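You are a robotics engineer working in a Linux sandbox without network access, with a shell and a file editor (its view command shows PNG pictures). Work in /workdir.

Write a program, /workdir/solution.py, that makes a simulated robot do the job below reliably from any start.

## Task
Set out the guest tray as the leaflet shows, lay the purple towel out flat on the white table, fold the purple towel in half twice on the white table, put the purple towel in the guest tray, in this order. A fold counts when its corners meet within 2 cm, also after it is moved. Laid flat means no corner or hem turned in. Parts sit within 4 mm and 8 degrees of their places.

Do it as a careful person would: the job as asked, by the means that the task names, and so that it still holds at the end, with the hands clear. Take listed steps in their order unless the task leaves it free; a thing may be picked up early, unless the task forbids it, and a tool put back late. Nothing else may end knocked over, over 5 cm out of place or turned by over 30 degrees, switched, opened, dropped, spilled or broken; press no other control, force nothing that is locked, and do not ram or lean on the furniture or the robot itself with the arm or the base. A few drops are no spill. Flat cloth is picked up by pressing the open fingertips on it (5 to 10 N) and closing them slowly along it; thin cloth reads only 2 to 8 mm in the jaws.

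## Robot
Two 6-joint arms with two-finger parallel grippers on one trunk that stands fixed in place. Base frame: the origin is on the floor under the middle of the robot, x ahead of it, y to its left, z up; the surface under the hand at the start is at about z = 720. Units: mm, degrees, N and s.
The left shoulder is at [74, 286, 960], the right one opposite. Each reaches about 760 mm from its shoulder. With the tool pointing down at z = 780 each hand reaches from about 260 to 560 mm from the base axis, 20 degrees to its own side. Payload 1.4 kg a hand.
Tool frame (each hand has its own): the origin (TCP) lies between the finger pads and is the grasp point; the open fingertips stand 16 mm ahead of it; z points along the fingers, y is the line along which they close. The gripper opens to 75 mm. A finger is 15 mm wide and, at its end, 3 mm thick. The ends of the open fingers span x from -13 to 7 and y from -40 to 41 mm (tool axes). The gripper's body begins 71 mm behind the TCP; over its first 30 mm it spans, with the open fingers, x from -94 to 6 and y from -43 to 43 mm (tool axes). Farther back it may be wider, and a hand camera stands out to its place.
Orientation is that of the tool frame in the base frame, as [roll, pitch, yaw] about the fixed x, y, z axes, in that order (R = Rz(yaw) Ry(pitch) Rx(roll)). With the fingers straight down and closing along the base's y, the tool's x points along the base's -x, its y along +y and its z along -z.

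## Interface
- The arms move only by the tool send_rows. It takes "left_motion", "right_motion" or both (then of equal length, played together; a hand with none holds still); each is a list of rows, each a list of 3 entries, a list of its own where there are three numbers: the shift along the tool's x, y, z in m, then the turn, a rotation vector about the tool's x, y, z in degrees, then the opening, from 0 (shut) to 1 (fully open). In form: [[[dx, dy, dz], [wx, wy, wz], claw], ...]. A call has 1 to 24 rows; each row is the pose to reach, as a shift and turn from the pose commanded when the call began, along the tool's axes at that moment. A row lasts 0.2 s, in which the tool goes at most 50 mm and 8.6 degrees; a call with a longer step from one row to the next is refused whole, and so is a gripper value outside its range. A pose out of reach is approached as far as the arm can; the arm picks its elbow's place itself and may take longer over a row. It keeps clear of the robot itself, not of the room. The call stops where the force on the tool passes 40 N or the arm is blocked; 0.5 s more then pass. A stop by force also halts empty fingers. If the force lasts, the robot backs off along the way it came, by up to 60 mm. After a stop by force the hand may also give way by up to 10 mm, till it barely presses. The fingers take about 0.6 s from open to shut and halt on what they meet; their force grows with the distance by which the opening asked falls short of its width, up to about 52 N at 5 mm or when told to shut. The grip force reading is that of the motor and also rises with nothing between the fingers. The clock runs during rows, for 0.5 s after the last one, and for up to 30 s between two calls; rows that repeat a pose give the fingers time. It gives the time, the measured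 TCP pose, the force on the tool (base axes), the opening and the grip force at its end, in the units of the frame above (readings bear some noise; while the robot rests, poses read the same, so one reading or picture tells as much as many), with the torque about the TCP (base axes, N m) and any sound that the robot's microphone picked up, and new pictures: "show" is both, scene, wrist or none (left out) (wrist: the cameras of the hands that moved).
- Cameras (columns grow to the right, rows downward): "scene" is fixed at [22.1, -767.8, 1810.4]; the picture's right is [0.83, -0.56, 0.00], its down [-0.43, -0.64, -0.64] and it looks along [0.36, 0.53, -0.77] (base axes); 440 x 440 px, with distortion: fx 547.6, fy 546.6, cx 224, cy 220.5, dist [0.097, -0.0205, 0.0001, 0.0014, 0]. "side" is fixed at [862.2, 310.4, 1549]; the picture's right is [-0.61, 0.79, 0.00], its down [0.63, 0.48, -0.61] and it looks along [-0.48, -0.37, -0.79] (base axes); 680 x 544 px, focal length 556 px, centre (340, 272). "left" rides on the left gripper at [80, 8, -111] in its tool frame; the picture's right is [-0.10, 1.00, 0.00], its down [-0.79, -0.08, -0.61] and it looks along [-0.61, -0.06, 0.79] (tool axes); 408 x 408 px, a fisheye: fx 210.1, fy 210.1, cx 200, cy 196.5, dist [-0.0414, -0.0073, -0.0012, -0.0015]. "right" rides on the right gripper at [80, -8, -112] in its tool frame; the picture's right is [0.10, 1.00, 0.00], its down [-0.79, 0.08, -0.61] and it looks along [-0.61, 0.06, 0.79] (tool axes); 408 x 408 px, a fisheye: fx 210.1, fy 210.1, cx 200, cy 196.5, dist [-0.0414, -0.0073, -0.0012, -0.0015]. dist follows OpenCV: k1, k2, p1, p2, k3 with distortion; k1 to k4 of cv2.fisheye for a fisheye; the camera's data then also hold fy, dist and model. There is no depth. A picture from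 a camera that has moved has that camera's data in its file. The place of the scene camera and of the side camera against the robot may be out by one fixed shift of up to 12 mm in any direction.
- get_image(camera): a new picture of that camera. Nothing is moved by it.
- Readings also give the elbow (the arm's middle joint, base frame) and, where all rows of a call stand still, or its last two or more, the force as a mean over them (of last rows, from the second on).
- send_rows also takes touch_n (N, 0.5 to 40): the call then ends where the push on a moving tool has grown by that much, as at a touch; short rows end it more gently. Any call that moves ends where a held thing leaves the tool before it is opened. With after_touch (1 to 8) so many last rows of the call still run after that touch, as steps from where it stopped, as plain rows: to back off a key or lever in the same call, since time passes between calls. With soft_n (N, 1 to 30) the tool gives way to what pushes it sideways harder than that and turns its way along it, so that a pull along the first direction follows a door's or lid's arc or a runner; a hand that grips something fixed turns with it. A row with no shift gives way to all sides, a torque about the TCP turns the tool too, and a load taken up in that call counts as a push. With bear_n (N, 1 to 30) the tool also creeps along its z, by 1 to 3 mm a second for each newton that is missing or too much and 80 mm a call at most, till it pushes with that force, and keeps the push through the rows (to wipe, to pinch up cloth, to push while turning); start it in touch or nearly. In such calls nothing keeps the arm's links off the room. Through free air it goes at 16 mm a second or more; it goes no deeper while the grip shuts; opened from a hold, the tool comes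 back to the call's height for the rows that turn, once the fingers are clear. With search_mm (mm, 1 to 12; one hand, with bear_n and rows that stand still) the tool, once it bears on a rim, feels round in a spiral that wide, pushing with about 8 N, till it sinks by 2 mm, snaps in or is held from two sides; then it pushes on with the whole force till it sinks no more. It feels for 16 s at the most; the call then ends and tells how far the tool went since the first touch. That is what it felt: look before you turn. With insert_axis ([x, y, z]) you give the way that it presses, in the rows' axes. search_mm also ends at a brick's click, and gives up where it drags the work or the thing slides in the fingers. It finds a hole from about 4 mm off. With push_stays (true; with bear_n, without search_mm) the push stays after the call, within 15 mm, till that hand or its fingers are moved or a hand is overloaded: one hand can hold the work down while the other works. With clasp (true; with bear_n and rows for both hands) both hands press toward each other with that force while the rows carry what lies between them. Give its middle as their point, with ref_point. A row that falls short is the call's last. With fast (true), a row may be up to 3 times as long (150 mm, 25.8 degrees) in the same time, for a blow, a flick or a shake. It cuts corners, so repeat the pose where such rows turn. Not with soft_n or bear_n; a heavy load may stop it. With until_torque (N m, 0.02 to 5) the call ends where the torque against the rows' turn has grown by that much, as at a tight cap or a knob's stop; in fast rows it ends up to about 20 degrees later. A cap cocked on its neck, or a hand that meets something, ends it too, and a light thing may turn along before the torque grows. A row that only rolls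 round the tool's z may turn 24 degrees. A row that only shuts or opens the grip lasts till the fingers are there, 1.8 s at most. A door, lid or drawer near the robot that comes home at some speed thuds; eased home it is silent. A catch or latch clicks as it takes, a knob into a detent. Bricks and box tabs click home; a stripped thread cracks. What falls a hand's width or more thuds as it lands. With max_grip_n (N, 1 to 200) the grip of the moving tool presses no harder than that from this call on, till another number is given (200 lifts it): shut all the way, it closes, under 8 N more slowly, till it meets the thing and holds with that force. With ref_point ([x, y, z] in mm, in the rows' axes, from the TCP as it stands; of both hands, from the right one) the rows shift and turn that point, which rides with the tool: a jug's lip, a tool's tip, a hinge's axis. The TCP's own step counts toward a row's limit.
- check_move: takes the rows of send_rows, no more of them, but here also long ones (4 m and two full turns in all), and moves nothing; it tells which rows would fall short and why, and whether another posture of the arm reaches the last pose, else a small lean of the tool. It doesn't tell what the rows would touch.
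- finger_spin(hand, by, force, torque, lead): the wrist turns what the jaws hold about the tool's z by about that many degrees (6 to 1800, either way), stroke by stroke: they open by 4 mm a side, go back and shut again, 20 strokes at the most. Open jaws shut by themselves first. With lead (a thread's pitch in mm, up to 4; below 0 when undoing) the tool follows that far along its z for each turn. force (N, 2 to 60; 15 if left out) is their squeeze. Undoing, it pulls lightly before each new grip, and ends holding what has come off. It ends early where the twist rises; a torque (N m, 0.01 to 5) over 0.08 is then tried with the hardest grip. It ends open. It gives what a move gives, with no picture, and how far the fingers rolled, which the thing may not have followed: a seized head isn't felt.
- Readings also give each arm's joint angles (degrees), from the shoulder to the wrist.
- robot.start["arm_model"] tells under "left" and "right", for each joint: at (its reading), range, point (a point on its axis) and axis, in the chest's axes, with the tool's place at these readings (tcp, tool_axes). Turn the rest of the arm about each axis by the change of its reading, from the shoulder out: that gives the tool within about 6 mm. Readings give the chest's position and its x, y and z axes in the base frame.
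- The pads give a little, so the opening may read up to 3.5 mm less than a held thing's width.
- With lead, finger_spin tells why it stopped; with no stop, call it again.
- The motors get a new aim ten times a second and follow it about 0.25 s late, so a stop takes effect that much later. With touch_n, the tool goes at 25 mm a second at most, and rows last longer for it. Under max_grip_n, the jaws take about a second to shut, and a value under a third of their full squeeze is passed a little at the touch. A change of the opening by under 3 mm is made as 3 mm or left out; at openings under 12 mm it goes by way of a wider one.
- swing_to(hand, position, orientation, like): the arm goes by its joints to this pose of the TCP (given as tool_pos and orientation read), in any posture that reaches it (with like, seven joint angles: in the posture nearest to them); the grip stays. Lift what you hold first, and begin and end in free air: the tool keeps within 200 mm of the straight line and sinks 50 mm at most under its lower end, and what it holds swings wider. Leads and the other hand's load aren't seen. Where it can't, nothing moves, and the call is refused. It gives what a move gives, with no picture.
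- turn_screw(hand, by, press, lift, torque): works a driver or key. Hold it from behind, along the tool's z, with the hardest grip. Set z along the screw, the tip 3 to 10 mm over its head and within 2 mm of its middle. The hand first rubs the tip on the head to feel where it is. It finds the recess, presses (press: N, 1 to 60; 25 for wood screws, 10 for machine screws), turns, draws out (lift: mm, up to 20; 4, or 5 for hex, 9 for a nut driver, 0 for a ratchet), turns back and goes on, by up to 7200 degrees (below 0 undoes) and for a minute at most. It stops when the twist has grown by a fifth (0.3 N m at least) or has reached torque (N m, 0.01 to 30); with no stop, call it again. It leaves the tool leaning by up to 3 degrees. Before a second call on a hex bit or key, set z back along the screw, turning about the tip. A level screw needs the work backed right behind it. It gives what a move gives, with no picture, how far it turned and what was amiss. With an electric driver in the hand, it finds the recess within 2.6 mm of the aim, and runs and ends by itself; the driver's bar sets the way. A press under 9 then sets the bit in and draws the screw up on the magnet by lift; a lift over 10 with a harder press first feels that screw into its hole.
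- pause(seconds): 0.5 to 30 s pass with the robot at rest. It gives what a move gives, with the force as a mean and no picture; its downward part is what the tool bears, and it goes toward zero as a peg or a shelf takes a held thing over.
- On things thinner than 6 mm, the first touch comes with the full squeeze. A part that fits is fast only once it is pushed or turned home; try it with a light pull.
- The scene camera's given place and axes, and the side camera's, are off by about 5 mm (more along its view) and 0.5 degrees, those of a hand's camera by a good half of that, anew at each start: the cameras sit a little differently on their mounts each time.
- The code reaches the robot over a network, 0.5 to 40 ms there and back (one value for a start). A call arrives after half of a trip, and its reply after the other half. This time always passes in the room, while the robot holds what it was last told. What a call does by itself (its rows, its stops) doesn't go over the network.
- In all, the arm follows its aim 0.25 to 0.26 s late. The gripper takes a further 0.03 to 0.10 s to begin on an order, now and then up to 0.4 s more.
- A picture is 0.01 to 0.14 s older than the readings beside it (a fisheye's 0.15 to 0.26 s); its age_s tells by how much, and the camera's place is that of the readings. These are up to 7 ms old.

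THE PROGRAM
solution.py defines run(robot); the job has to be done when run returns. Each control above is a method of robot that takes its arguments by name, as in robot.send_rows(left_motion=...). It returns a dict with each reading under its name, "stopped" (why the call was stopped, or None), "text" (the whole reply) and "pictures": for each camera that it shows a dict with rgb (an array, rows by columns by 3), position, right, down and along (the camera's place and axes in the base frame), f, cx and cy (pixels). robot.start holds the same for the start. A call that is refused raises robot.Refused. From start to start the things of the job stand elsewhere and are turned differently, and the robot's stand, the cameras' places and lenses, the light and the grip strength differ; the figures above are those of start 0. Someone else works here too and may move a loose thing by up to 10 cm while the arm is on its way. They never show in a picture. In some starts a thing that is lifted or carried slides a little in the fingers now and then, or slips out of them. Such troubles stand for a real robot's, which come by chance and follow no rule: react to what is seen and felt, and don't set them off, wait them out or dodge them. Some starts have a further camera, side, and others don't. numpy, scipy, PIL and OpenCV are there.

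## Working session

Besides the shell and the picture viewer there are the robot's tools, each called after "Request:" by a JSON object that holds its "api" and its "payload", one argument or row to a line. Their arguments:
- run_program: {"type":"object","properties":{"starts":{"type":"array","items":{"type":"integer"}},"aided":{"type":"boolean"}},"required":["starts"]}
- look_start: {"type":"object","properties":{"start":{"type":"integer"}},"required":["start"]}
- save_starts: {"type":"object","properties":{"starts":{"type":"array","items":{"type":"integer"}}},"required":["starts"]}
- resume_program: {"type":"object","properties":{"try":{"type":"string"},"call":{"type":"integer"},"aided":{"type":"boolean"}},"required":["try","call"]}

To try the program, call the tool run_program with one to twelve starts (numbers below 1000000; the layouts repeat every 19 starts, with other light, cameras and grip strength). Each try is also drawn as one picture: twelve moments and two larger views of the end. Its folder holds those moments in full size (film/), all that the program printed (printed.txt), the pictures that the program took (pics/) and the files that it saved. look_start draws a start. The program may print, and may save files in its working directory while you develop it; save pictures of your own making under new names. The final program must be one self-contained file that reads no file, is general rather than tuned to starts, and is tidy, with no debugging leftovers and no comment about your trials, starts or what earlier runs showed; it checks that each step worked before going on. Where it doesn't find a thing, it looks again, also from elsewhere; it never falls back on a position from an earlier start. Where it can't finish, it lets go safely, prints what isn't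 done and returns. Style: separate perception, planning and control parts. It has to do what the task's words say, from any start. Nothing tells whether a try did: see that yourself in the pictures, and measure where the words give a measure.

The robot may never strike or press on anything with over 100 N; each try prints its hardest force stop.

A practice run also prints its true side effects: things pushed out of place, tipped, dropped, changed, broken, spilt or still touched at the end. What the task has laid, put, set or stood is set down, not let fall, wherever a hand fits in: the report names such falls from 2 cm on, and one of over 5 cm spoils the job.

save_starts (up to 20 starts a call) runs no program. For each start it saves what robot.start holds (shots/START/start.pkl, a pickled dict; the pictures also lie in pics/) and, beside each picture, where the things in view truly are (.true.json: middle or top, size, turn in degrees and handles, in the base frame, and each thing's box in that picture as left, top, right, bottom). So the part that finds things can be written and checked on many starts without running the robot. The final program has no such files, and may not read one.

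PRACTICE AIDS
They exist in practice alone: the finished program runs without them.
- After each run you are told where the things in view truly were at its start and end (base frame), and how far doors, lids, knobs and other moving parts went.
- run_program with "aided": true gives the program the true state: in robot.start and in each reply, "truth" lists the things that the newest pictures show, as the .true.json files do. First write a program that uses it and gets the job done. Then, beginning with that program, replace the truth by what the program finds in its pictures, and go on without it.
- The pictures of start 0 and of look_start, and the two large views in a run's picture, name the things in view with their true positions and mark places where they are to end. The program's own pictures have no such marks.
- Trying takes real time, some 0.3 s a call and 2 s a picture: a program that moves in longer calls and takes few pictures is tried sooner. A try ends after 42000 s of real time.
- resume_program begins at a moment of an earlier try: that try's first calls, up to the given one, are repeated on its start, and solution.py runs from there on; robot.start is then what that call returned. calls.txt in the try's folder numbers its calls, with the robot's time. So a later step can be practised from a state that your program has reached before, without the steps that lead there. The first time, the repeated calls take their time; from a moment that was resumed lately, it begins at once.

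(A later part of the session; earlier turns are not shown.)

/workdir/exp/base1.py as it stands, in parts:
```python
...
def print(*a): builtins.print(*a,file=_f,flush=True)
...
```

Request:
{"api": "run_program", "payload": {
  "starts": [0,2,3,4,5,6,7,8,9,10,13,16],
  "aided": true
}}

```text
start 0: the program ran to its end; ended at 185 s after 124 calls; force stops 0; side effects: none; picture: runs/024_start0/film.png
truly, at the start (base frame, mm): small shampoo bottle middle [465.0, -385.0, 770.0], turned -83.0 degrees; small conditioner bottle middle [530.0, -315.0, 770.0], turned -84.0 degrees; small body wash bottle middle [530.0, -385.0, 770.0], turned -97.0 degrees; small lotion bottle middle [465.0, -315.0, 770.0], turned -97.0 degrees; china soap dish middle [375.0, -323.0, 736.0], turned -88.0 degrees; guest soap middle [290.0, -395.0, 739.0], turned -92.0 degrees; cotton pad jar middle [387.0, -403.0, 756.0], turned -90.0 degrees; wooden jar lid middle [278.0, -320.0, 737.0], turned -88.0 degrees; purple towel middle [584.0, 277.0, 733.0], its own corners [[713.0, 147.0, 727.0], [669.0, 414.0, 723.0], [427.0, 391.0, 725.0], [495.0, 143.0, 723.0]], 53% lying open; white table top [615.0, -260.0, 720.0], turned -90.0 degrees; guest tray top [405.0, -55.0, 734.0], turned -90.0 degrees; green work board middle [395.0, -190.0, 724.0], turned -90.0 degrees; bamboo guest tray middle [405.0, -112.0, 741.0], turned -90.0 degrees; guest tray leaflet middle [755.0, -262.0, 853.0], turned -97.0 degrees
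truly, at the end (base frame, mm): small shampoo bottle middle [465.0, -385.0, 770.0], turned -83.0 degrees; small conditioner bottle middle [530.0, -315.0, 770.0], turned -84.0 degrees; small body wash bottle middle [530.0, -385.0, 770.0], turned -97.0 degrees; small lotion bottle middle [465.0, -315.0, 770.0], turned -97.0 degrees; china soap dish middle [375.0, -323.0, 736.0], turned -88.0 degrees; guest soap middle [290.0, -395.0, 739.0], turned -92.0 degrees; cotton pad jar middle [387.0, -403.0, 756.0], turned -90.0 degrees; wooden jar lid middle [278.0, -320.0, 737.0], turned -88.0 degrees; purple towel middle [409.0, -47.0, 750.0], its own corners [[319.0, -97.0, 764.0], [314.0, -62.0, 736.0], [304.0, -92.0, 744.0], [312.0, -98.0, 748.0]], 24% lying open; white table top [615.0, -260.0, 720.0], turned -90.0 degrees; guest tray top [405.0, -55.0, 734.0], turned -90.0 degrees; bamboo guest tray middle [405.0, -112.0, 741.0], turned -90.0 degrees; green work board middle [395.0, -190.0, 724.0], turned -90.0 degrees; guest tray leaflet middle [755.0, -262.0, 853.0], turned -97.0 degrees

start 2: the program ran to its end; ended at 198 s after 132 calls; force stops 0; side effects: none; picture: runs/024_start2/film.png
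truly, at the start (base frame, mm): small shampoo bottle middle [415.0, -435.0, 770.0], turned -83.0 degrees; small conditioner bottle middle [488.0, -356.0, 770.0], turned -94.0 degrees; small body wash bottle middle [480.0, -435.0, 770.0], turned -97.0 degrees; small lotion bottle middle [415.0, -365.0, 770.0], turned -97.0 degrees; china soap dish middle [325.0, -373.0, 736.0], turned -88.0 degrees; guest soap middle [240.0, -445.0, 739.0], turned -92.0 degrees; cotton pad jar middle [354.0, -460.0, 756.0], turned -68.0 degrees; wooden jar lid middle [228.0, -370.0, 737.0], turned -88.0 degrees; purple towel middle [569.0, 234.0, 733.0], its own corners [[618.0, 57.0, 727.0], [711.0, 312.0, 723.0], [489.0, 411.0, 725.0], [426.0, 160.0, 723.0]], 54% lying open; white table top [565.0, -310.0, 720.0], turned -90.0 degrees; guest tray top [355.0, -105.0, 734.0], turned -90.0 degrees; bamboo guest tray middle [355.0, -162.0, 741.0], turned -90.0 degrees; green work board middle [345.0, -240.0, 724.0], turned -90.0 degrees
truly, at the end (base frame, mm): small shampoo bottle middle [415.0, -435.0, 770.0], turned -83.0 degrees; small conditioner bottle middle [488.0, -356.0, 770.0], turned -94.0 degrees; small body wash bottle middle [480.0, -435.0, 770.0], turned -97.0 degrees; small lotion bottle middle [415.0, -365.0, 770.0], turned -97.0 degrees; china soap dish middle [325.0, -373.0, 736.0], turned -88.0 degrees; guest soap middle [240.0, -445.0, 739.0], turned -92.0 degrees; cotton pad jar middle [354.0, -460.0, 756.0], turned -68.0 degrees; wooden jar lid middle [228.0, -370.0, 737.0], turned -88.0 degrees; purple towel middle [375.0, -90.0, 752.0], its own corners [[296.0, -152.0, 755.0], [264.0, -126.0, 737.0], [279.0, -144.0, 740.0], [287.0, -144.0, 749.0]],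 23% lying open; white table top [565.0, -310.0, 720.0], turned -90.0 degrees; guest tray top [355.0, -105.0, 734.0], turned -90.0 degrees; bamboo guest tray middle [355.0, -162.0, 741.0], turned -90.0 degrees; green work board middle [345.0, -240.0, 724.0], turned -90.0 degrees; guest tray leaflet middle [666.0, -341.0, 853.0], turned -91.0 degrees

start 3: the program ran to its end; ended at 207 s after 143 calls; force stops 0; side effects: none; picture: runs/024_start3/film.png
truly, at the start (base frame, mm): small shampoo bottle middle [415.0, -535.0, 770.0], turned -83.0 degrees; small conditioner bottle middle [472.0, -473.0, 770.0], turned -117.0 degrees; small body wash bottle middle [494.0, -548.0, 770.0], turned 58.0 degrees; small lotion bottle middle [415.0, -465.0, 770.0], turned -97.0 degrees; china soap dish middle [325.0, -473.0, 736.0], turned -88.0 degrees; guest soap middle [240.0, -545.0, 739.0], turned -92.0 degrees; cotton pad jar middle [308.0, -548.0, 756.0], turned 90.0 degrees; wooden jar lid middle [228.0, -470.0, 737.0], turned -88.0 degrees; purple towel middle [564.0, 101.0, 733.0], its own corners [[630.0, -70.0, 727.0], [698.0, 193.0, 723.0], [467.0, 269.0, 725.0], [429.0, 14.0, 723.0]], 54% lying open; white table top [565.0, -410.0, 720.0], turned -90.0 degrees; guest tray top [355.0, -205.0, 734.0], turned -90.0 degrees; bamboo guest tray middle [355.0, -262.0, 741.0], turned -90.0 degrees; green work board middle [345.0, -340.0, 724.0], turned -90.0 degrees
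truly, at the end (base frame, mm): small shampoo bottle middle [415.0, -535.0, 770.0], turned -83.0 degrees; small conditioner bottle middle [472.0, -473.0, 770.0], turned -117.0 degrees; small body wash bottle middle [494.0, -548.0, 770.0], turned 58.0 degrees; small lotion bottle middle [415.0, -465.0, 770.0], turned -97.0 degrees; china soap dish middle [325.0, -473.0, 736.0], turned -88.0 degrees; guest soap middle [240.0, -545.0, 739.0], turned -92.0 degrees; cotton pad jar middle [308.0, -548.0, 756.0], turned 90.0 degrees; wooden jar lid middle [228.0, -470.0, 737.0], turned -88.0 degrees; purple towel middle [350.0, -214.0, 749.0], its own corners [[260.0, -278.0, 763.0], [248.0, -273.0, 737.0], [265.0, -287.0, 742.0], [267.0, -289.0, 748.0]], 26% lying open; white table top [565.0, -410.0, 720.0], turned -90.0 degrees; guest tray top [355.0, -205.0, 734.0], turned -90.0 degrees; bamboo guest tray middle [355.0, -262.0, 741.0], turned -90.0 degrees; green work board middle [345.0, -340.0, 724.0], turned -90.0 degrees; guest tray leaflet middle [680.0, -424.0, 853.0], turned -94.0 degrees

start 4: the program ran to its end; ended at 227 s after 160 calls; force stops 0; side effects: none; picture: runs/024_start4/film.png
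truly, at the start (base frame, mm): small shampoo bottle middle [416.0, -413.0, 770.0], turned -79.0 degrees; small conditioner bottle middle [493.0, -369.0, 770.0], turned -118.0 degrees; small body wash bottle middle [480.0, -435.0, 770.0], turned -97.0 degrees; small lotion bottle middle [415.0, -365.0, 770.0], turned -97.0 degrees; china soap dish middle [325.0, -373.0, 736.0], turned -88.0 degrees; guest soap middle [240.0, -445.0, 739.0], turned -92.0 degrees; cotton pad jar middle [337.0, -453.0, 756.0], turned -90.0 degrees; wooden jar lid middle [228.0, -370.0, 737.0], turned -88.0 degrees; purple towel middle [539.0, 226.0, 733.0], its own corners [[567.0, 45.0, 727.0], [689.0, 288.0, 723.0], [479.0, 411.0, 725.0], [389.0, 170.0, 723.0]], 54% lying open; white table top [565.0, -310.0, 720.0], turned -90.0 degrees; guest tray top [355.0, -105.0, 734.0], turned -90.0 degrees; bamboo guest tray middle [355.0, -162.0, 741.0], turned -90.0 degrees; green work board middle [345.0, -240.0, 724.0], turned -90.0 degrees
truly, at the end (base frame, mm): small shampoo bottle middle [416.0, -413.0, 770.0], turned -79.0 degrees; small conditioner bottle middle [493.0, -369.0, 770.0], turned -118.0 degrees; small body wash bottle middle [480.0, -435.0, 770.0], turned -97.0 degrees; small lotion bottle middle [415.0, -365.0, 770.0], turned -97.0 degrees; china soap dish middle [325.0, -373.0, 736.0], turned -88.0 degrees; guest soap middle [240.0, -445.0, 739.0], turned -92.0 degrees; cotton pad jar middle [337.0, -453.0, 756.0], turned -90.0 degrees; wooden jar lid middle [228.0, -370.0, 737.0], turned -88.0 degrees; purple towel middle [360.0, -117.0, 749.0], its own corners [[282.0, -178.0, 764.0], [250.0, -177.0, 737.0], [268.0, -186.0, 741.0], [286.0, -192.0, 746.0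]], 26% lying open; white table top [565.0, -310.0, 720.0], turned -90.0 degrees; guest tray top [355.0, -105.0, 734.0], turned -90.0 degrees; bamboo guest tray middle [355.0, -162.0, 741.0], turned -90.0 degrees; green work board middle [345.0, -240.0, 724.0], turned -90.0 degrees; guest tray leaflet middle [692.0, -210.0, 853.0], turned -85.0 degrees

start 5: the program ran to its end; ended at 210 s after 144 calls; force stops 0; side effects: none; picture: runs/024_start5/film.png
truly, at the start (base frame, mm): small shampoo bottle middle [412.0, -472.0, 770.0], turned -106.0 degrees; small conditioner bottle middle [480.0, -415.0, 770.0], turned -84.0 degrees; small body wash bottle middle [480.0, -485.0, 770.0], turned -97.0 degrees; small lotion bottle middle [415.0, -415.0, 770.0], turned -97.0 degrees; china soap dish middle [325.0, -423.0, 736.0], turned -88.0 degrees; guest soap middle [240.0, -495.0, 739.0], turned -92.0 degrees; cotton pad jar middle [337.0, -503.0, 756.0], turned -90.0 degrees; wooden jar lid middle [228.0, -420.0, 737.0], turned -88.0 degrees; purple towel middle [529.0, 171.0, 733.0], its own corners [[549.0, -11.0, 727.0], [681.0, 226.0, 723.0], [477.0, 358.0, 725.0], [376.0, 121.0, 723.0]], 54% lying open; white table top [565.0, -360.0, 720.0], turned -90.0 degrees; guest tray top [355.0, -155.0, 734.0], turned -90.0 degrees; green work board middle [345.0, -290.0, 724.0], turned -90.0 degrees; bamboo guest tray middle [355.0, -212.0, 741.0], turned -90.0 degrees; guest tray leaflet middle [673.0, -268.0, 853.0], turned -99.0 degrees
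truly, at the end (base frame, mm): small shampoo bottle middle [412.0, -472.0, 770.0], turned -106.0 degrees; small conditioner bottle middle [480.0, -415.0, 770.0], turned -84.0 degrees; small body wash bottle middle [480.0, -485.0, 770.0], turned -97.0 degrees; small lotion bottle middle [415.0, -415.0, 770.0], turned -97.0 degrees; china soap dish middle [325.0, -423.0, 736.0], turned -88.0 degrees; guest soap middle [240.0, -495.0, 739.0], turned -92.0 degrees; cotton pad jar middle [337.0, -503.0, 756.0], turned -90.0 degrees; wooden jar lid middle [228.0, -420.0, 737.0], turned -88.0 degrees; purple towel middle [352.0, -175.0, 749.0], its own corners [[254.0, -235.0, 761.0], [239.0, -215.0, 737.0], [259.0, -236.0, 742.0], [257.0, -236.0, 747.0]], 25% lying open; white table top [565.0, -360.0, 720.0], turned -90.0 degrees; guest tray top [355.0, -155.0, 734.0], turned -90.0 degrees; bamboo guest tray middle [355.0, -212.0, 741.0], turned -90.0 degrees; green work board middle [345.0, -290.0, 724.0], turned -90.0 degrees; guest tray leaflet middle [673.0, -268.0, 853.0], turned -99.0 degrees

start 6: the program ran to its end; ended at 206 s after 137 calls; force stops 0; side effects: none; picture: runs/024_start6/film.png
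truly, at the start (base frame, mm): small shampoo bottle middle [419.0, -410.0, 770.0], turned 89.0 degrees; small conditioner bottle middle [480.0, -365.0, 770.0], turned -84.0 degrees; small body wash bottle middle [480.0, -435.0, 770.0], turned -97.0 degrees; small lotion bottle middle [415.0, -365.0, 770.0], turned -97.0 degrees; china soap dish middle [325.0, -373.0, 736.0], turned -88.0 degrees; guest soap middle [240.0, -445.0, 739.0], turned -92.0 degrees; cotton pad jar middle [352.0, -469.0, 756.0], turned -22.0 degrees; wooden jar lid middle [228.0, -370.0, 737.0], turned -88.0 degrees; purple towel middle [524.0, 222.0, 733.0], its own corners [[579.0, 47.0, 727.0], [663.0, 305.0, 723.0], [438.0, 396.0, 725.0], [384.0, 144.0, 723.0]], 54% lying open; white table top [565.0, -310.0, 720.0], turned -90.0 degrees; guest tray top [355.0, -105.0, 734.0], turned -90.0 degrees; green work board middle [345.0, -240.0, 724.0], turned -90.0 degrees; bamboo guest tray middle [355.0, -162.0, 741.0], turned -90.0 degrees; guest tray leaflet middle [678.0, -303.0, 853.0], turned -97.0 degrees
truly, at the end (base frame, mm): small shampoo bottle middle [419.0, -410.0, 770.0], turned 89.0 degrees; small conditioner bottle middle [480.0, -365.0, 770.0], turned -84.0 degrees; small body wash bottle middle [480.0, -435.0, 770.0], turned -97.0 degrees; small lotion bottle middle [415.0, -365.0, 770.0], turned -97.0 degrees; china soap dish middle [325.0, -373.0, 736.0], turned -88.0 degrees; guest soap middle [240.0, -445.0, 739.0], turned -92.0 degrees; cotton pad jar middle [352.0, -469.0, 756.0], turned -22.0 degrees; wooden jar lid middle [228.0, -370.0, 737.0], turned -88.0 degrees; purple towel middle [350.0, -118.0, 749.0], its own corners [[252.0, -167.0, 757.0], [234.0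, -156.0, 737.0], [244.0, -167.0, 744.0], [258.0, -180.0, 749.0]], 26% lying open; white table top [565.0, -310.0, 720.0], turned -90.0 degrees; guest tray top [355.0, -105.0, 734.0], turned -90.0 degrees; bamboo guest tray middle [355.0, -162.0, 741.0], turned -90.0 degrees; green work board middle [345.0, -240.0, 724.0], turned -90.0 degrees; guest tray leaflet middle [678.0, -303.0, 853.0], turned -97.0 degrees

start 7: the program ran to its end; ended at 207 s after 141 calls; force stops 0; side effects: none; picture: runs/024_start7/film.png
truly, at the start (base frame, mm): small shampoo bottle middle [402.0, -365.0, 770.0], turned -173.0 degrees; small conditioner bottle middle [480.0, -265.0, 770.0], turned -84.0 degrees; small body wash bottle middle [480.0, -335.0, 770.0], turned -97.0 degrees; small lotion bottle middle [415.0, -265.0, 770.0], turned -97.0 degrees; china soap dish middle [325.0, -273.0, 736.0], turned -88.0 degrees; guest soap middle [240.0, -345.0, 739.0], turned -92.0 degrees; cotton pad jar middle [337.0, -353.0, 756.0], turned -90.0 degrees; wooden jar lid middle [228.0, -270.0, 737.0], turned -88.0 degrees; purple towel middle [464.0, 329.0, 733.0], its own corners [[498.0, 149.0, 727.0], [612.0, 396.0, 723.0], [398.0, 512.0, 725.0], [316.0, 268.0, 723.0]], 54% lying open; white table top [565.0, -210.0, 720.0], turned -90.0 degrees; guest tray top [355.0, -5.0, 734.0], turned -90.0 degrees; bamboo guest tray middle [355.0, -62.0, 741.0], turned -90.0 degrees; green work board middle [345.0, -140.0, 724.0], turned -90.0 degrees
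truly, at the end (base frame, mm): small shampoo bottle middle [402.0, -365.0, 770.0], turned -173.0 degrees; small conditioner bottle middle [480.0, -265.0, 770.0], turned -84.0 degrees; small body wash bottle middle [480.0, -335.0, 770.0], turned -97.0 degrees; small lotion bottle middle [415.0, -265.0, 770.0], turned -97.0 degrees; china soap dish middle [325.0, -273.0, 736.0], turned -88.0 degrees; guest soap middle [240.0, -345.0, 739.0], turned -92.0 degrees; cotton pad jar middle [337.0, -353.0, 756.0], turned -90.0 degrees; wooden jar lid middle [228.0, -270.0, 737.0], turned -88.0 degrees; purple towel middle [360.0, 2.0, 752.0], its own corners [[271.0, -60.0, 760.0], [255.0, -51.0, 737.0], [266.0, -59.0, 742.0], [269.0, -51.0, 750.0]], 23% lying open; white table top [565.0, -210.0, 720.0], turned -90.0 degrees; guest tray top [355.0, -5.0, 734.0], turned -90.0 degrees; bamboo guest tray middle [355.0, -62.0, 741.0], turned -90.0 degrees; green work board middle [345.0, -140.0, 724.0], turned -90.0 degrees; guest tray leaflet middle [671.0, -221.0, 853.0], turned -104.0 degrees

start 8: the program ran to its end; ended at 209 s after 143 calls; force stops 0; side effects: none; picture: runs/024_start8/film.png
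truly, at the start (base frame, mm): small shampoo bottle middle [415.0, -435.0, 770.0], turned -83.0 degrees; small conditioner bottle middle [480.0, -365.0, 770.0], turned -84.0 degrees; small body wash bottle middle [480.0, -435.0, 770.0], turned -97.0 degrees; small lotion bottle middle [415.0, -365.0, 770.0], turned -97.0 degrees; china soap dish middle [325.0, -373.0, 736.0], turned -88.0 degrees; guest soap middle [266.0, -464.0, 739.0], turned 86.0 degrees; cotton pad jar middle [337.0, -453.0, 756.0], turned -90.0 degrees; wooden jar lid middle [228.0, -370.0, 737.0], turned -88.0 degrees; purple towel middle [510.0, 218.0, 733.0], its own corners [[566.0, 43.0, 727.0], [649.0, 301.0, 723.0], [423.0, 392.0, 725.0], [370.0, 139.0, 723.0]], 54% lying open; white table top [565.0, -310.0, 720.0], turned -90.0 degrees; guest tray top [355.0, -105.0, 734.0], turned -90.0 degrees; green work board middle [345.0, -240.0, 724.0], turned -90.0 degrees; bamboo guest tray middle [355.0, -162.0, 741.0], turned -90.0 degrees; guest tray leaflet middle [675.0, -307.0, 853.0], turned -103.0 degrees
truly, at the end (base frame, mm): small shampoo bottle middle [415.0, -435.0, 770.0], turned -83.0 degrees; small conditioner bottle middle [480.0, -365.0, 770.0], turned -84.0 degrees; small body wash bottle middle [480.0, -435.0, 770.0], turned -97.0 degrees; small lotion bottle middle [415.0, -365.0, 770.0], turned -97.0 degrees; china soap dish middle [325.0, -373.0, 736.0], turned -88.0 degrees; guest soap middle [266.0, -464.0, 739.0], turned 86.0 degrees; cotton pad jar middle [337.0, -453.0, 756.0], turned -90.0 degrees; wooden jar lid middle [228.0, -370.0, 737.0], turned -88.0 degrees; purple towel middle [352.0, -106.0, 749.0], its own corners [[253.0, -169.0, 749.0],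 [301.0, -114.0, 736.0], [255.0, -165.0, 737.0], [256.0, -167.0, 743.0]], 25% lying open; white table top [565.0, -310.0, 720.0], turned -90.0 degrees; guest tray top [355.0, -105.0, 734.0], turned -90.0 degrees; bamboo guest tray middle [355.0, -162.0, 741.0], turned -90.0 degrees; green work board middle [345.0, -240.0, 724.0], turned -90.0 degrees; guest tray leaflet middle [675.0, -307.0, 853.0], turned -103.0 degrees

start 9: the program ran to its end; ended at 213 s after 148 calls; force stops 0; side effects: none; picture: runs/024_start9/film.png
truly, at the start (base frame, mm): small shampoo bottle middle [515.0, -335.0, 770.0], turned -83.0 degrees; small conditioner bottle middle [580.0, -265.0, 770.0], turned -84.0 degrees; small body wash bottle middle [580.0, -335.0, 770.0], turned -97.0 degrees; small lotion bottle middle [515.0, -265.0, 770.0], turned -97.0 degrees; china soap dish middle [425.0, -273.0, 736.0], turned -88.0 degrees; guest soap middle [367.0, -366.0, 739.0], turned 102.0 degrees; cotton pad jar middle [437.0, -353.0, 756.0], turned -90.0 degrees; wooden jar lid middle [328.0, -270.0, 737.0], turned -88.0 degrees; purple towel middle [586.0, 359.0, 733.0], its own corners [[662.0, 192.0, 727.0], [714.0, 458.0, 723.0], [479.0, 522.0, 725.0], [456.0, 265.0, 723.0]], 54% lying open; guest tray top [455.0, -5.0, 734.0], turned -90.0 degrees; bamboo guest tray middle [455.0, -62.0, 741.0], turned -90.0 degrees; green work board middle [445.0, -140.0, 724.0], turned -90.0 degrees
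truly, at the end (base frame, mm): small shampoo bottle middle [515.0, -335.0, 770.0], turned -83.0 degrees; small conditioner bottle middle [580.0, -265.0, 770.0], turned -84.0 degrees; small body wash bottle middle [580.0, -335.0, 770.0], turned -97.0 degrees; small lotion bottle middle [515.0, -265.0, 770.0], turned -97.0 degrees; china soap dish middle [425.0, -273.0, 736.0], turned -88.0 degrees; guest soap middle [367.0, -366.0, 739.0], turned 102.0 degrees; cotton pad jar middle [437.0, -353.0, 756.0], turned -90.0 degrees; wooden jar lid middle [328.0, -270.0, 737.0], turned -88.0 degrees; purple towel middle [449.0, -23.0, 751.0], its own corners [[359.0, -78.0, 757.0], [341.0, -8.0, 737.0], [335.0, -45.0, 741.0], [347.0, -62.0, 746.0]], 26% lying open; white table top [665.0, -210.0, 720.0], turned -90.0 degrees; guest tray top [455.0, -5.0, 734.0], turned -90.0 degrees; bamboo guest tray middle [455.0, -62.0, 741.0], turned -90.0 degrees; green work board middle [445.0, -140.0, 724.0], turned -90.0 degrees; guest tray leaflet middle [742.0, -105.0, 853.0], turned -89.0 degrees

start 10: the program ran to its end; ended at 200 s after 143 calls; force stops 0; side effects: none; picture: runs/024_start10/film.png
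truly, at the start (base frame, mm): small shampoo bottle middle [421.0, -505.0, 770.0], turned -33.0 degrees; small conditioner bottle middle [480.0, -415.0, 770.0], turned -84.0 degrees; small body wash bottle middle [480.0, -485.0, 770.0], turned -97.0 degrees; small lotion bottle middle [415.0, -415.0, 770.0], turned -97.0 degrees; china soap dish middle [325.0, -423.0, 736.0], turned -88.0 degrees; guest soap middle [240.0, -495.0, 739.0], turned -92.0 degrees; cotton pad jar middle [337.0, -503.0, 756.0], turned -90.0 degrees; wooden jar lid middle [228.0, -420.0, 737.0], turned -88.0 degrees; purple towel middle [490.0, 188.0, 733.0], its own corners [[517.0, 7.0, 727.0], [640.0, 249.0, 723.0], [431.0, 374.0, 725.0], [340.0, 132.0, 723.0]], 54% lying open; white table top [565.0, -360.0, 720.0], turned -90.0 degrees; guest tray top [355.0, -155.0, 734.0], turned -90.0 degrees; green work board middle [345.0, -290.0, 724.0], turned -90.0 degrees; bamboo guest tray middle [355.0, -212.0, 741.0], turned -90.0 degrees; guest tray leaflet middle [639.0, -300.0, 853.0], turned -88.0 degrees
truly, at the end (base frame, mm): small shampoo bottle middle [421.0, -505.0, 770.0], turned -33.0 degrees; small conditioner bottle middle [480.0, -415.0, 770.0], turned -84.0 degrees; small body wash bottle middle [480.0, -485.0, 770.0], turned -97.0 degrees; small lotion bottle middle [415.0, -415.0, 770.0], turned -97.0 degrees; china soap dish middle [325.0, -423.0, 736.0], turned -88.0 degrees; guest soap middle [240.0, -495.0, 739.0], turned -92.0 degrees; cotton pad jar middle [337.0, -503.0, 756.0], turned -90.0 degrees; wooden jar lid middle [228.0, -420.0, 737.0], turned -88.0 degrees; purple towel middle [363.0, -164.0, 751.0], its own corners [[287.0, -235.0, 760.0],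 [272.0, -238.0, 737.0], [282.0, -240.0, 742.0], [286.0, -234.0, 748.0]], 23% lying open; white table top [565.0, -360.0, 720.0], turned -90.0 degrees; guest tray top [355.0, -155.0, 734.0], turned -90.0 degrees; bamboo guest tray middle [355.0, -212.0, 741.0], turned -90.0 degrees; green work board middle [345.0, -290.0, 724.0], turned -90.0 degrees; guest tray leaflet middle [639.0, -300.0, 853.0], turned -88.0 degrees

start 13: the program ran to its end; ended at 209 s after 144 calls; force stops 0; side effects: none; picture: runs/024_start13/film.png
truly, at the start (base frame, mm): small shampoo bottle middle [415.0, -435.0, 770.0], turned -83.0 degrees; small conditioner bottle middle [480.0, -365.0, 770.0], turned -84.0 degrees; small body wash bottle middle [486.0, -448.0, 770.0], turned 113.0 degrees; small lotion bottle middle [415.0, -365.0, 770.0], turned -97.0 degrees; china soap dish middle [325.0, -373.0, 736.0], turned -88.0 degrees; guest soap middle [240.0, -445.0, 739.0], turned -92.0 degrees; cotton pad jar middle [337.0, -453.0, 756.0], turned -90.0 degrees; wooden jar lid middle [228.0, -370.0, 737.0], turned -88.0 degrees; purple towel middle [470.0, 229.0, 733.0], its own corners [[501.0, 48.0, 727.0], [619.0, 293.0, 723.0], [407.0, 413.0, 725.0], [321.0, 170.0, 723.0]], 54% lying open; white table top [565.0, -310.0, 720.0], turned -90.0 degrees; guest tray top [355.0, -105.0, 734.0], turned -90.0 degrees; bamboo guest tray middle [355.0, -162.0, 741.0], turned -90.0 degrees; green work board middle [345.0, -240.0, 724.0], turned -90.0 degrees
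truly, at the end (base frame, mm): small shampoo bottle middle [415.0, -435.0, 770.0], turned -83.0 degrees; small conditioner bottle middle [480.0, -365.0, 770.0], turned -84.0 degrees; small body wash bottle middle [486.0, -448.0, 770.0], turned 113.0 degrees; small lotion bottle middle [415.0, -365.0, 770.0], turned -97.0 degrees; china soap dish middle [325.0, -373.0, 736.0], turned -88.0 degrees; guest soap middle [240.0, -445.0, 739.0], turned -92.0 degrees; cotton pad jar middle [337.0, -453.0, 756.0], turned -90.0 degrees; wooden jar lid middle [228.0, -370.0, 737.0], turned -88.0 degrees; purple towel middle [366.0, -103.0, 752.0], its own corners [[274.0, -161.0, 760.0], [266.0, -148.0, 737.0], [272.0, -161.0, 742.0], [272.0, -155.0, 748.0]], 22% lying open; white table top [565.0, -310.0, 720.0], turned -90.0 degrees; guest tray top [355.0, -105.0, 734.0], turned -90.0 degrees; bamboo guest tray middle [355.0, -162.0, 741.0], turned -90.0 degrees; green work board middle [345.0, -240.0, 724.0], turned -90.0 degrees; guest tray leaflet middle [685.0, -329.0, 853.0], turned -79.0 degrees

start 16: the program ran to its end; ended at 197 s after 132 calls; force stops 0; side effects: none; picture: runs/024_start16/film.png
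truly, at the start (base frame, mm): small shampoo bottle middle [415.0, -335.0, 770.0], turned -83.0 degrees; small conditioner bottle middle [494.0, -282.0, 770.0], turned -4.0 degrees; small body wash bottle middle [480.0, -335.0, 770.0], turned -97.0 degrees; small lotion bottle middle [415.0, -265.0, 770.0], turned -97.0 degrees; china soap dish middle [325.0, -273.0, 736.0], turned -88.0 degrees; guest soap middle [240.0, -345.0, 739.0], turned -92.0 degrees; cotton pad jar middle [337.0, -353.0, 756.0], turned -90.0 degrees; wooden jar lid middle [228.0, -270.0, 737.0], turned -88.0 degrees; purple towel middle [537.0, 313.0, 733.0], its own corners [[638.0, 160.0, 727.0], [647.0, 431.0, 723.0], [405.0, 456.0, 725.0], [424.0, 199.0, 723.0]], 55% lying open; white table top [565.0, -210.0, 720.0], turned -90.0 degrees; guest tray top [355.0, -5.0, 734.0], turned -90.0 degrees; bamboo guest tray middle [355.0, -62.0, 741.0], turned -90.0 degrees; green work board middle [345.0, -140.0, 724.0], turned -90.0 degrees
truly, at the end (base frame, mm): small shampoo bottle middle [415.0, -335.0, 770.0], turned -83.0 degrees; small conditioner bottle middle [494.0, -282.0, 770.0], turned -4.0 degrees; small body wash bottle middle [480.0, -335.0, 770.0], turned -97.0 degrees; small lotion bottle middle [415.0, -265.0, 770.0], turned -97.0 degrees; china soap dish middle [325.0, -273.0, 736.0], turned -88.0 degrees; guest soap middle [240.0, -345.0, 739.0], turned -92.0 degrees; cotton pad jar middle [337.0, -353.0, 756.0], turned -90.0 degrees; wooden jar lid middle [228.0, -270.0, 737.0], turned -88.0 degrees; purple towel middle [364.0, 9.0, 751.0], its own corners [[276.0, -47.0, 758.0], [267.0, -54.0, 737.0], [280.0, -65.0, 744.0], [283.0, -49.0, 751.0]], 24% lying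 open; white table top [565.0, -210.0, 720.0], turned -90.0 degrees; guest tray top [355.0, -5.0, 734.0], turned -90.0 degrees; bamboo guest tray middle [355.0, -62.0, 741.0], turned -90.0 degrees; green work board middle [345.0, -140.0, 724.0], turned -90.0 degrees; guest tray leaflet middle [700.0, -156.0, 853.0], turned -93.0 degrees
```

```bash
cd /workdir; python t45.py 024; python t47.py 024 | cut -c1-170; grep -h "   #" runs/024_start*/out.txt | cut -c1-140 | sed 's/#[0-9]* t=[0-9.]*//' | sort | uniq -c | sort -rn | head
```

```text
(u hemward, v outward, z) bottom to top
(-1,150)  0 w3.8/6.1 1:[-3,-3,8|2,20,12] w8.1/10.1 F[-3,-1,6|-14,4,12|-20,-6,31]=21 w15.4 E[10,30,8|2,36,12|-5,35,28]=36
(-1,150)  3 w4.7/4.0 1:[-4,-2,8|-7,14,13] w8.4/9.0 F[-3,0,6|-11,0,12|-8,-11,30]=14 w16.1 E[-17,14,5|-19,16,11|-12,5,26]=25
(-1,150)  6 w3.7/2.9 1:[-3,-5,7|-7,16,10] w8.6/8.8 F[-1,-5,6|-11,5,13|-3,-11,25]=18 w12.8,15.8 E[-10,11,7|-24,24,12|-18,11,20]=34
(-1,150)  9 w4.0/3.1 1:[3,-12,5|2,20,13] w7.6/9.7 F[-1,-6,6|-11,0,13|-19,5,28]=21 w13.4,13.2,14.5 E[6,37,4|-6,54,9|-18,70,20]=72
(-1,165)  4 w7.0/2.9 1:[-6,-5,6|-1,15,12] w4.2/8.7,6.5 F[-6,-3,6|-21,10,10|-13,-14,29]=25 w14.4,16.0 E[-18,9,4|-36,15,9|-32,1,27]=39
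(-1,165)  7 w6.2/2.7 1:[-2,-3,6|-1,23,13] w8.6/8.6 F[-2,0,6|-13,-2,13|-14,4,27]=15 w16.8 E[-11,8,5|-14,0,13|-16,9,23]=18
(-1,165) 10 w3.9/3.4 1:[-2,-9,6|-5,18,10] w6.8/4.4,6.8 F[-3,-8,6|-18,-1,13|-14,-3,24]=18 w15.9 E[-10,2,5|-14,-4,11|-15,-3,23]=15
(-1,165) 13 w6.5/3.8 1:[-1,-3,6|-7,16,12] w7.7/8.4 F[-3,1,6|-9,-1,12|-8,2,25]=9 w16.3 E[-6,13,5|-6,7,11|-8,13,23]=15
(-1,165) 16 w4.1/2.7 1:[-2,-3,8|-1,28,12] w8.6/8.3 F[-3,1,7|-13,-5,13|-11,-5,24]=14 w16.6 E[-13,11,7|-16,-5,14|-9,-7,21]=18
(-1,180)  2 w4.0/3.1 1:[-2,-1,6|-2,17,12] w7.0/7.0 F[-2,3,5|-8,6,14|-13,9,21]=16 w15.7 E[-15,18,3|-23,18,12|-32,26,18]=41
(-1,180)  5 w6.1/2.9 1:[0,-7,6|-1,23,12] w5.8/7.0 F[-1,-4,6|1,-5,12|-1,-4,24]=5 w14.5,17.4 E[-20,21,5|-18,21,10|-15,20,24]=29
(-1,180)  8 w6.5/5.4 1:[1,-3,6|-7,20,12] w7.1/11.9 F[0,-1,6|-7,0,13|-1,-2,24]=7 w15.3 E[46,51,1|45,53,7|48,55,13]=73
024  0 (-1,150) yb 51 inset [33, 22] tips [('39', '58', '3.8'), ('34', '17', '2.9')] goalerr [-8, -3] held (23, -7) free (19, -2) W 269
024 10 (-1,165) yb -49 inset [29, 21] tips [('41', '54', '3.9'), ('25', '22', '3.4')] goalerr [-9, -1] held (23, -10) free (17, -9) W 271
024 13 (-1,165) yb 1 inset [28, 21] tips [('47', '50', '3.6'), ('28', '28', '3.6')] goalerr [-10, 7] held (18, -11) free (16, -2) W 270
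024 16 (-1,165) yb 101 inset [27, 21] tips [('47', '55', '4.0'), ('32', '18', '2.7')] goalerr [-10, -1] held (25, -15) free (28, -2) W 274
024  2 (-1,180) yb 1 inset [30, 22] tips [('45', '56', '3.8'), ('41', '15', '3.0')] goalerr [-12, -5] held (24, -8) free (17, 0) W 269
024  3 (-1,150) yb -99 inset [32, 23] tips [('43', '51', '4.7'), ('34', '18', '3.7')] goalerr [-6, 1] held (24, -2) free (14, -1) W 269
024  4 (-1,165) yb 1 inset [30, 21] tips [('43', '56', '3.8'), ('29', '17', '2.7')] goalerr [-13, 0] held (29, -5) free (14, -5) W 268
024  5 (-1,180) yb -49 inset [28, 23] tips [('44', '51', '3.8'), ('30', '17', '2.9')] goalerr [-2, -4] held (21, -9) free (23, -6) W 271
024  6 (-1,150) yb 1 inset [35, 21] tips [('48', '50', '3.7'), ('37', '17', '2.9')] goalerr [-11, -5] held (17, -8) free (16, -4) W 270
024  7 (-1,165) yb 101 inset [27, 22] tips [('43', '61', '3.9'), ('32', '28', '2.7')] goalerr [-11, 9] held (36, -8) free (23, -2) W 271
024  8 (-1,180) yb 1 inset [28, 20] tips [('48', '53', '4.1'), ('26', '30', '3.1')] goalerr [-12, 8] held (23, -9) free (20, -3) W 270
024  9 (-1,150) yb 101 inset [32, 17] tips [('49', '61', '3.8'), ('24', '18', '3.1')] goalerr [-12, -2] held (32, -8) free (19, -12) W 270
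      2     stopped in row 6 (left hand): the held thing left the tool; the commanded pose is now the  
      1     stopped in row 5 (left hand): the held thing left the tool; the commanded pose is now the  
      1      ["left hand out of reach, approached as far as the arm can:row 3 (row 3: the arm would meet the robot's body; short by 4.0 mm
```

```bash
cd /workdir; cat > t52.py <<'E'
import sys,re,glob,numpy as np
def f(D): return str(np.round(D).astype(int).tolist()).replace(' ','').replace('],[','|').replace('[[','[').replace(']]',']')
for fn in sorted(glob.glob(f'runs/{sys.argv[1]}_start*/out.txt')):
    T=open(fn).read();o=[fn.split('start')[1][:-8].rjust(2),re.search(r'variant (.*?) yb',T)[1][5:8]]
    for tag in ('held','over','down'):
        m=re.search(tag+r' (\[.*?\]) (\S+) .*TRUE (\[\[.*?\]\])',T);C=np.array(eval(m[3]),float)[[1,2,3,0]]-eval(m[1])
        C=np.c_[-C[:,1],C[:,0],C[:,2]] if tag=='held' else np.c_[-C[:,0],-C[:,1],C[:,2]]
        o.append(tag[0]+f(C))
    print(*o)
E
python t52.py 024; python t46.py 024 END 4 1 "0 2 9 8 6 5 3 10" 2>&1 | tail -3; cat t46.py | head -20
```

```text
 0 150 h[134,29,-16|132,29,-10|122,35,-4|115,26,14] o[-12,-1,-159|4,27,-139|13,32,-126|39,41,-105] d[123,1,-22|131,33,-14|123,37,-10|116,37,7]
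10 165 h[133,27,-23|130,20,-17|115,29,-10|119,28,2] o[16,64,-144|23,67,-126|29,78,-95|47,78,-84] d[120,71,-25|110,73,-20|105,67,-13|105,69,-2]
13 165 h[119,44,-25|117,46,-19|112,44,-13|113,47,-1] o[10,32,-144|23,45,-128|30,39,-121|47,51,-105] d[123,38,-23|116,51,-18|116,45,-12|115,51,1]
16 165 h[107,65,-9|103,66,-2|95,57,4|98,58,16] o[3,47,-134|19,54,-116|23,42,-106|42,54,-95] d[117,50,-20|103,60,-13|102,43,-6|109,44,2]
 2 180 h[127,25,-13|124,28,-8|116,30,1|107,35,6] o[12,16,-152|24,35,-126|34,32,-111|47,41,-88] d[140,15,-24|124,32,-21|116,31,-12|105,41,-6]
 3 150 h[137,48,-14|133,48,-8|126,49,-2|129,40,14] o[10,62,-155|20,75,-128|29,84,-108|47,73,-104] d[136,56,-27|120,71,-22|117,72,-16|124,62,-2]
 4 165 h[139,45,-16|134,42,-10|115,58,-8|118,40,10] o[13,50,-155|17,62,-131|29,73,-105|46,59,-96] d[139,63,-18|120,71,-14|102,78,-7|107,63,8]
 5 180 h[143,47,-19|141,44,-13|142,42,-7|141,44,5] o[10,53,-161|22,73,-135|33,74,-129|47,70,-125] d[151,43,-21|133,65,-16|136,65,-11|139,64,3]
 6 150 h[144,44,-13|141,39,-7|131,51,0|136,34,11] o[16,40,-167|25,50,-148|30,65,-127|40,58,-125] d[149,44,-20|138,54,-13|123,66,-8|131,53,0]
 7 165 h[122,61,-13|119,60,-7|108,57,0|106,63,14] o[5,38,-152|11,47,-135|23,41,-122|46,58,-106] d[127,47,-20|116,54,-15|115,46,-7|115,54,3]
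 8 180 h[136,39,-17|136,38,-11|130,40,-5|134,38,6] o[5,30,-162|14,50,-137|27,54,-128|42,63,-116] d[83,2,-21|125,57,-20|124,58,-14|127,60,-9]
 9 150 h[159,23,-22|157,17,-16|149,27,-8|135,36,5] o[4,-7,-187|7,29,-163|23,45,-144|45,55,-117] d[147,-11,-24|155,24,-20|145,42,-14|130,58,-2]
    f=open(glob.glob(f'/workdir/runs/{run}/log.pkl')[0],'rb');out=[]
           ~~~~~~~~~~~~~~~~~~~~~~~~~~~~~~~~~~~~~~~~~^^^
IndexError: list index out of range
import sys,re
from dbg import *
# t46.py run tag[,tag..] cols scale starts [crop]: picture before the FIRST time of each tag in sequence
run,tags,cols,sc=sys.argv[1],sys.argv[2].split(','),int(sys.argv[3]),float(sys.argv[4]);ims=[];lab=[]
r0,r1,c0,c1=map(int,sys.argv[6].split(',')) if len(sys.argv)>6 else (0,290,0,408)
for s in sys.argv[5].split(','):
    r=f'{run}_start{s}';log=logs(r);L=open(f'runs/{r}/out.txt').read().split('\n');at=0
    for tag in tags:
        m=[i for i,l in enumerate(L) if ' '+tag in l and i>=at]
        if not m: ims.append(np.zeros((r1-r0,c1-c0,3),np.uint8));lab.append('');continue
        at=m[0]+1;N=int(L[m[0]].split()[0][1:]);n=max(k for k in range(N+1) if log[k][2].get('pictures'))
        im=np.asarray(list(log[n][2]['pictures'].values())[0]['rgb'])[r0:r1,c0:c1,::-1]
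        ims.append(np.ascontiguousarray((255*(im/255.)**.7).astype(np.uint8)));lab.append(f'{s} {tag}')
mont(ims,'tmp/a.png',cols,sc,lab)
```

```bash
cd /workdir; python t46.py 024 "held,over,down,TOWEL END" 4 1 0,9,8,2,10 0,300,0,408
```

```text
(no output)
```

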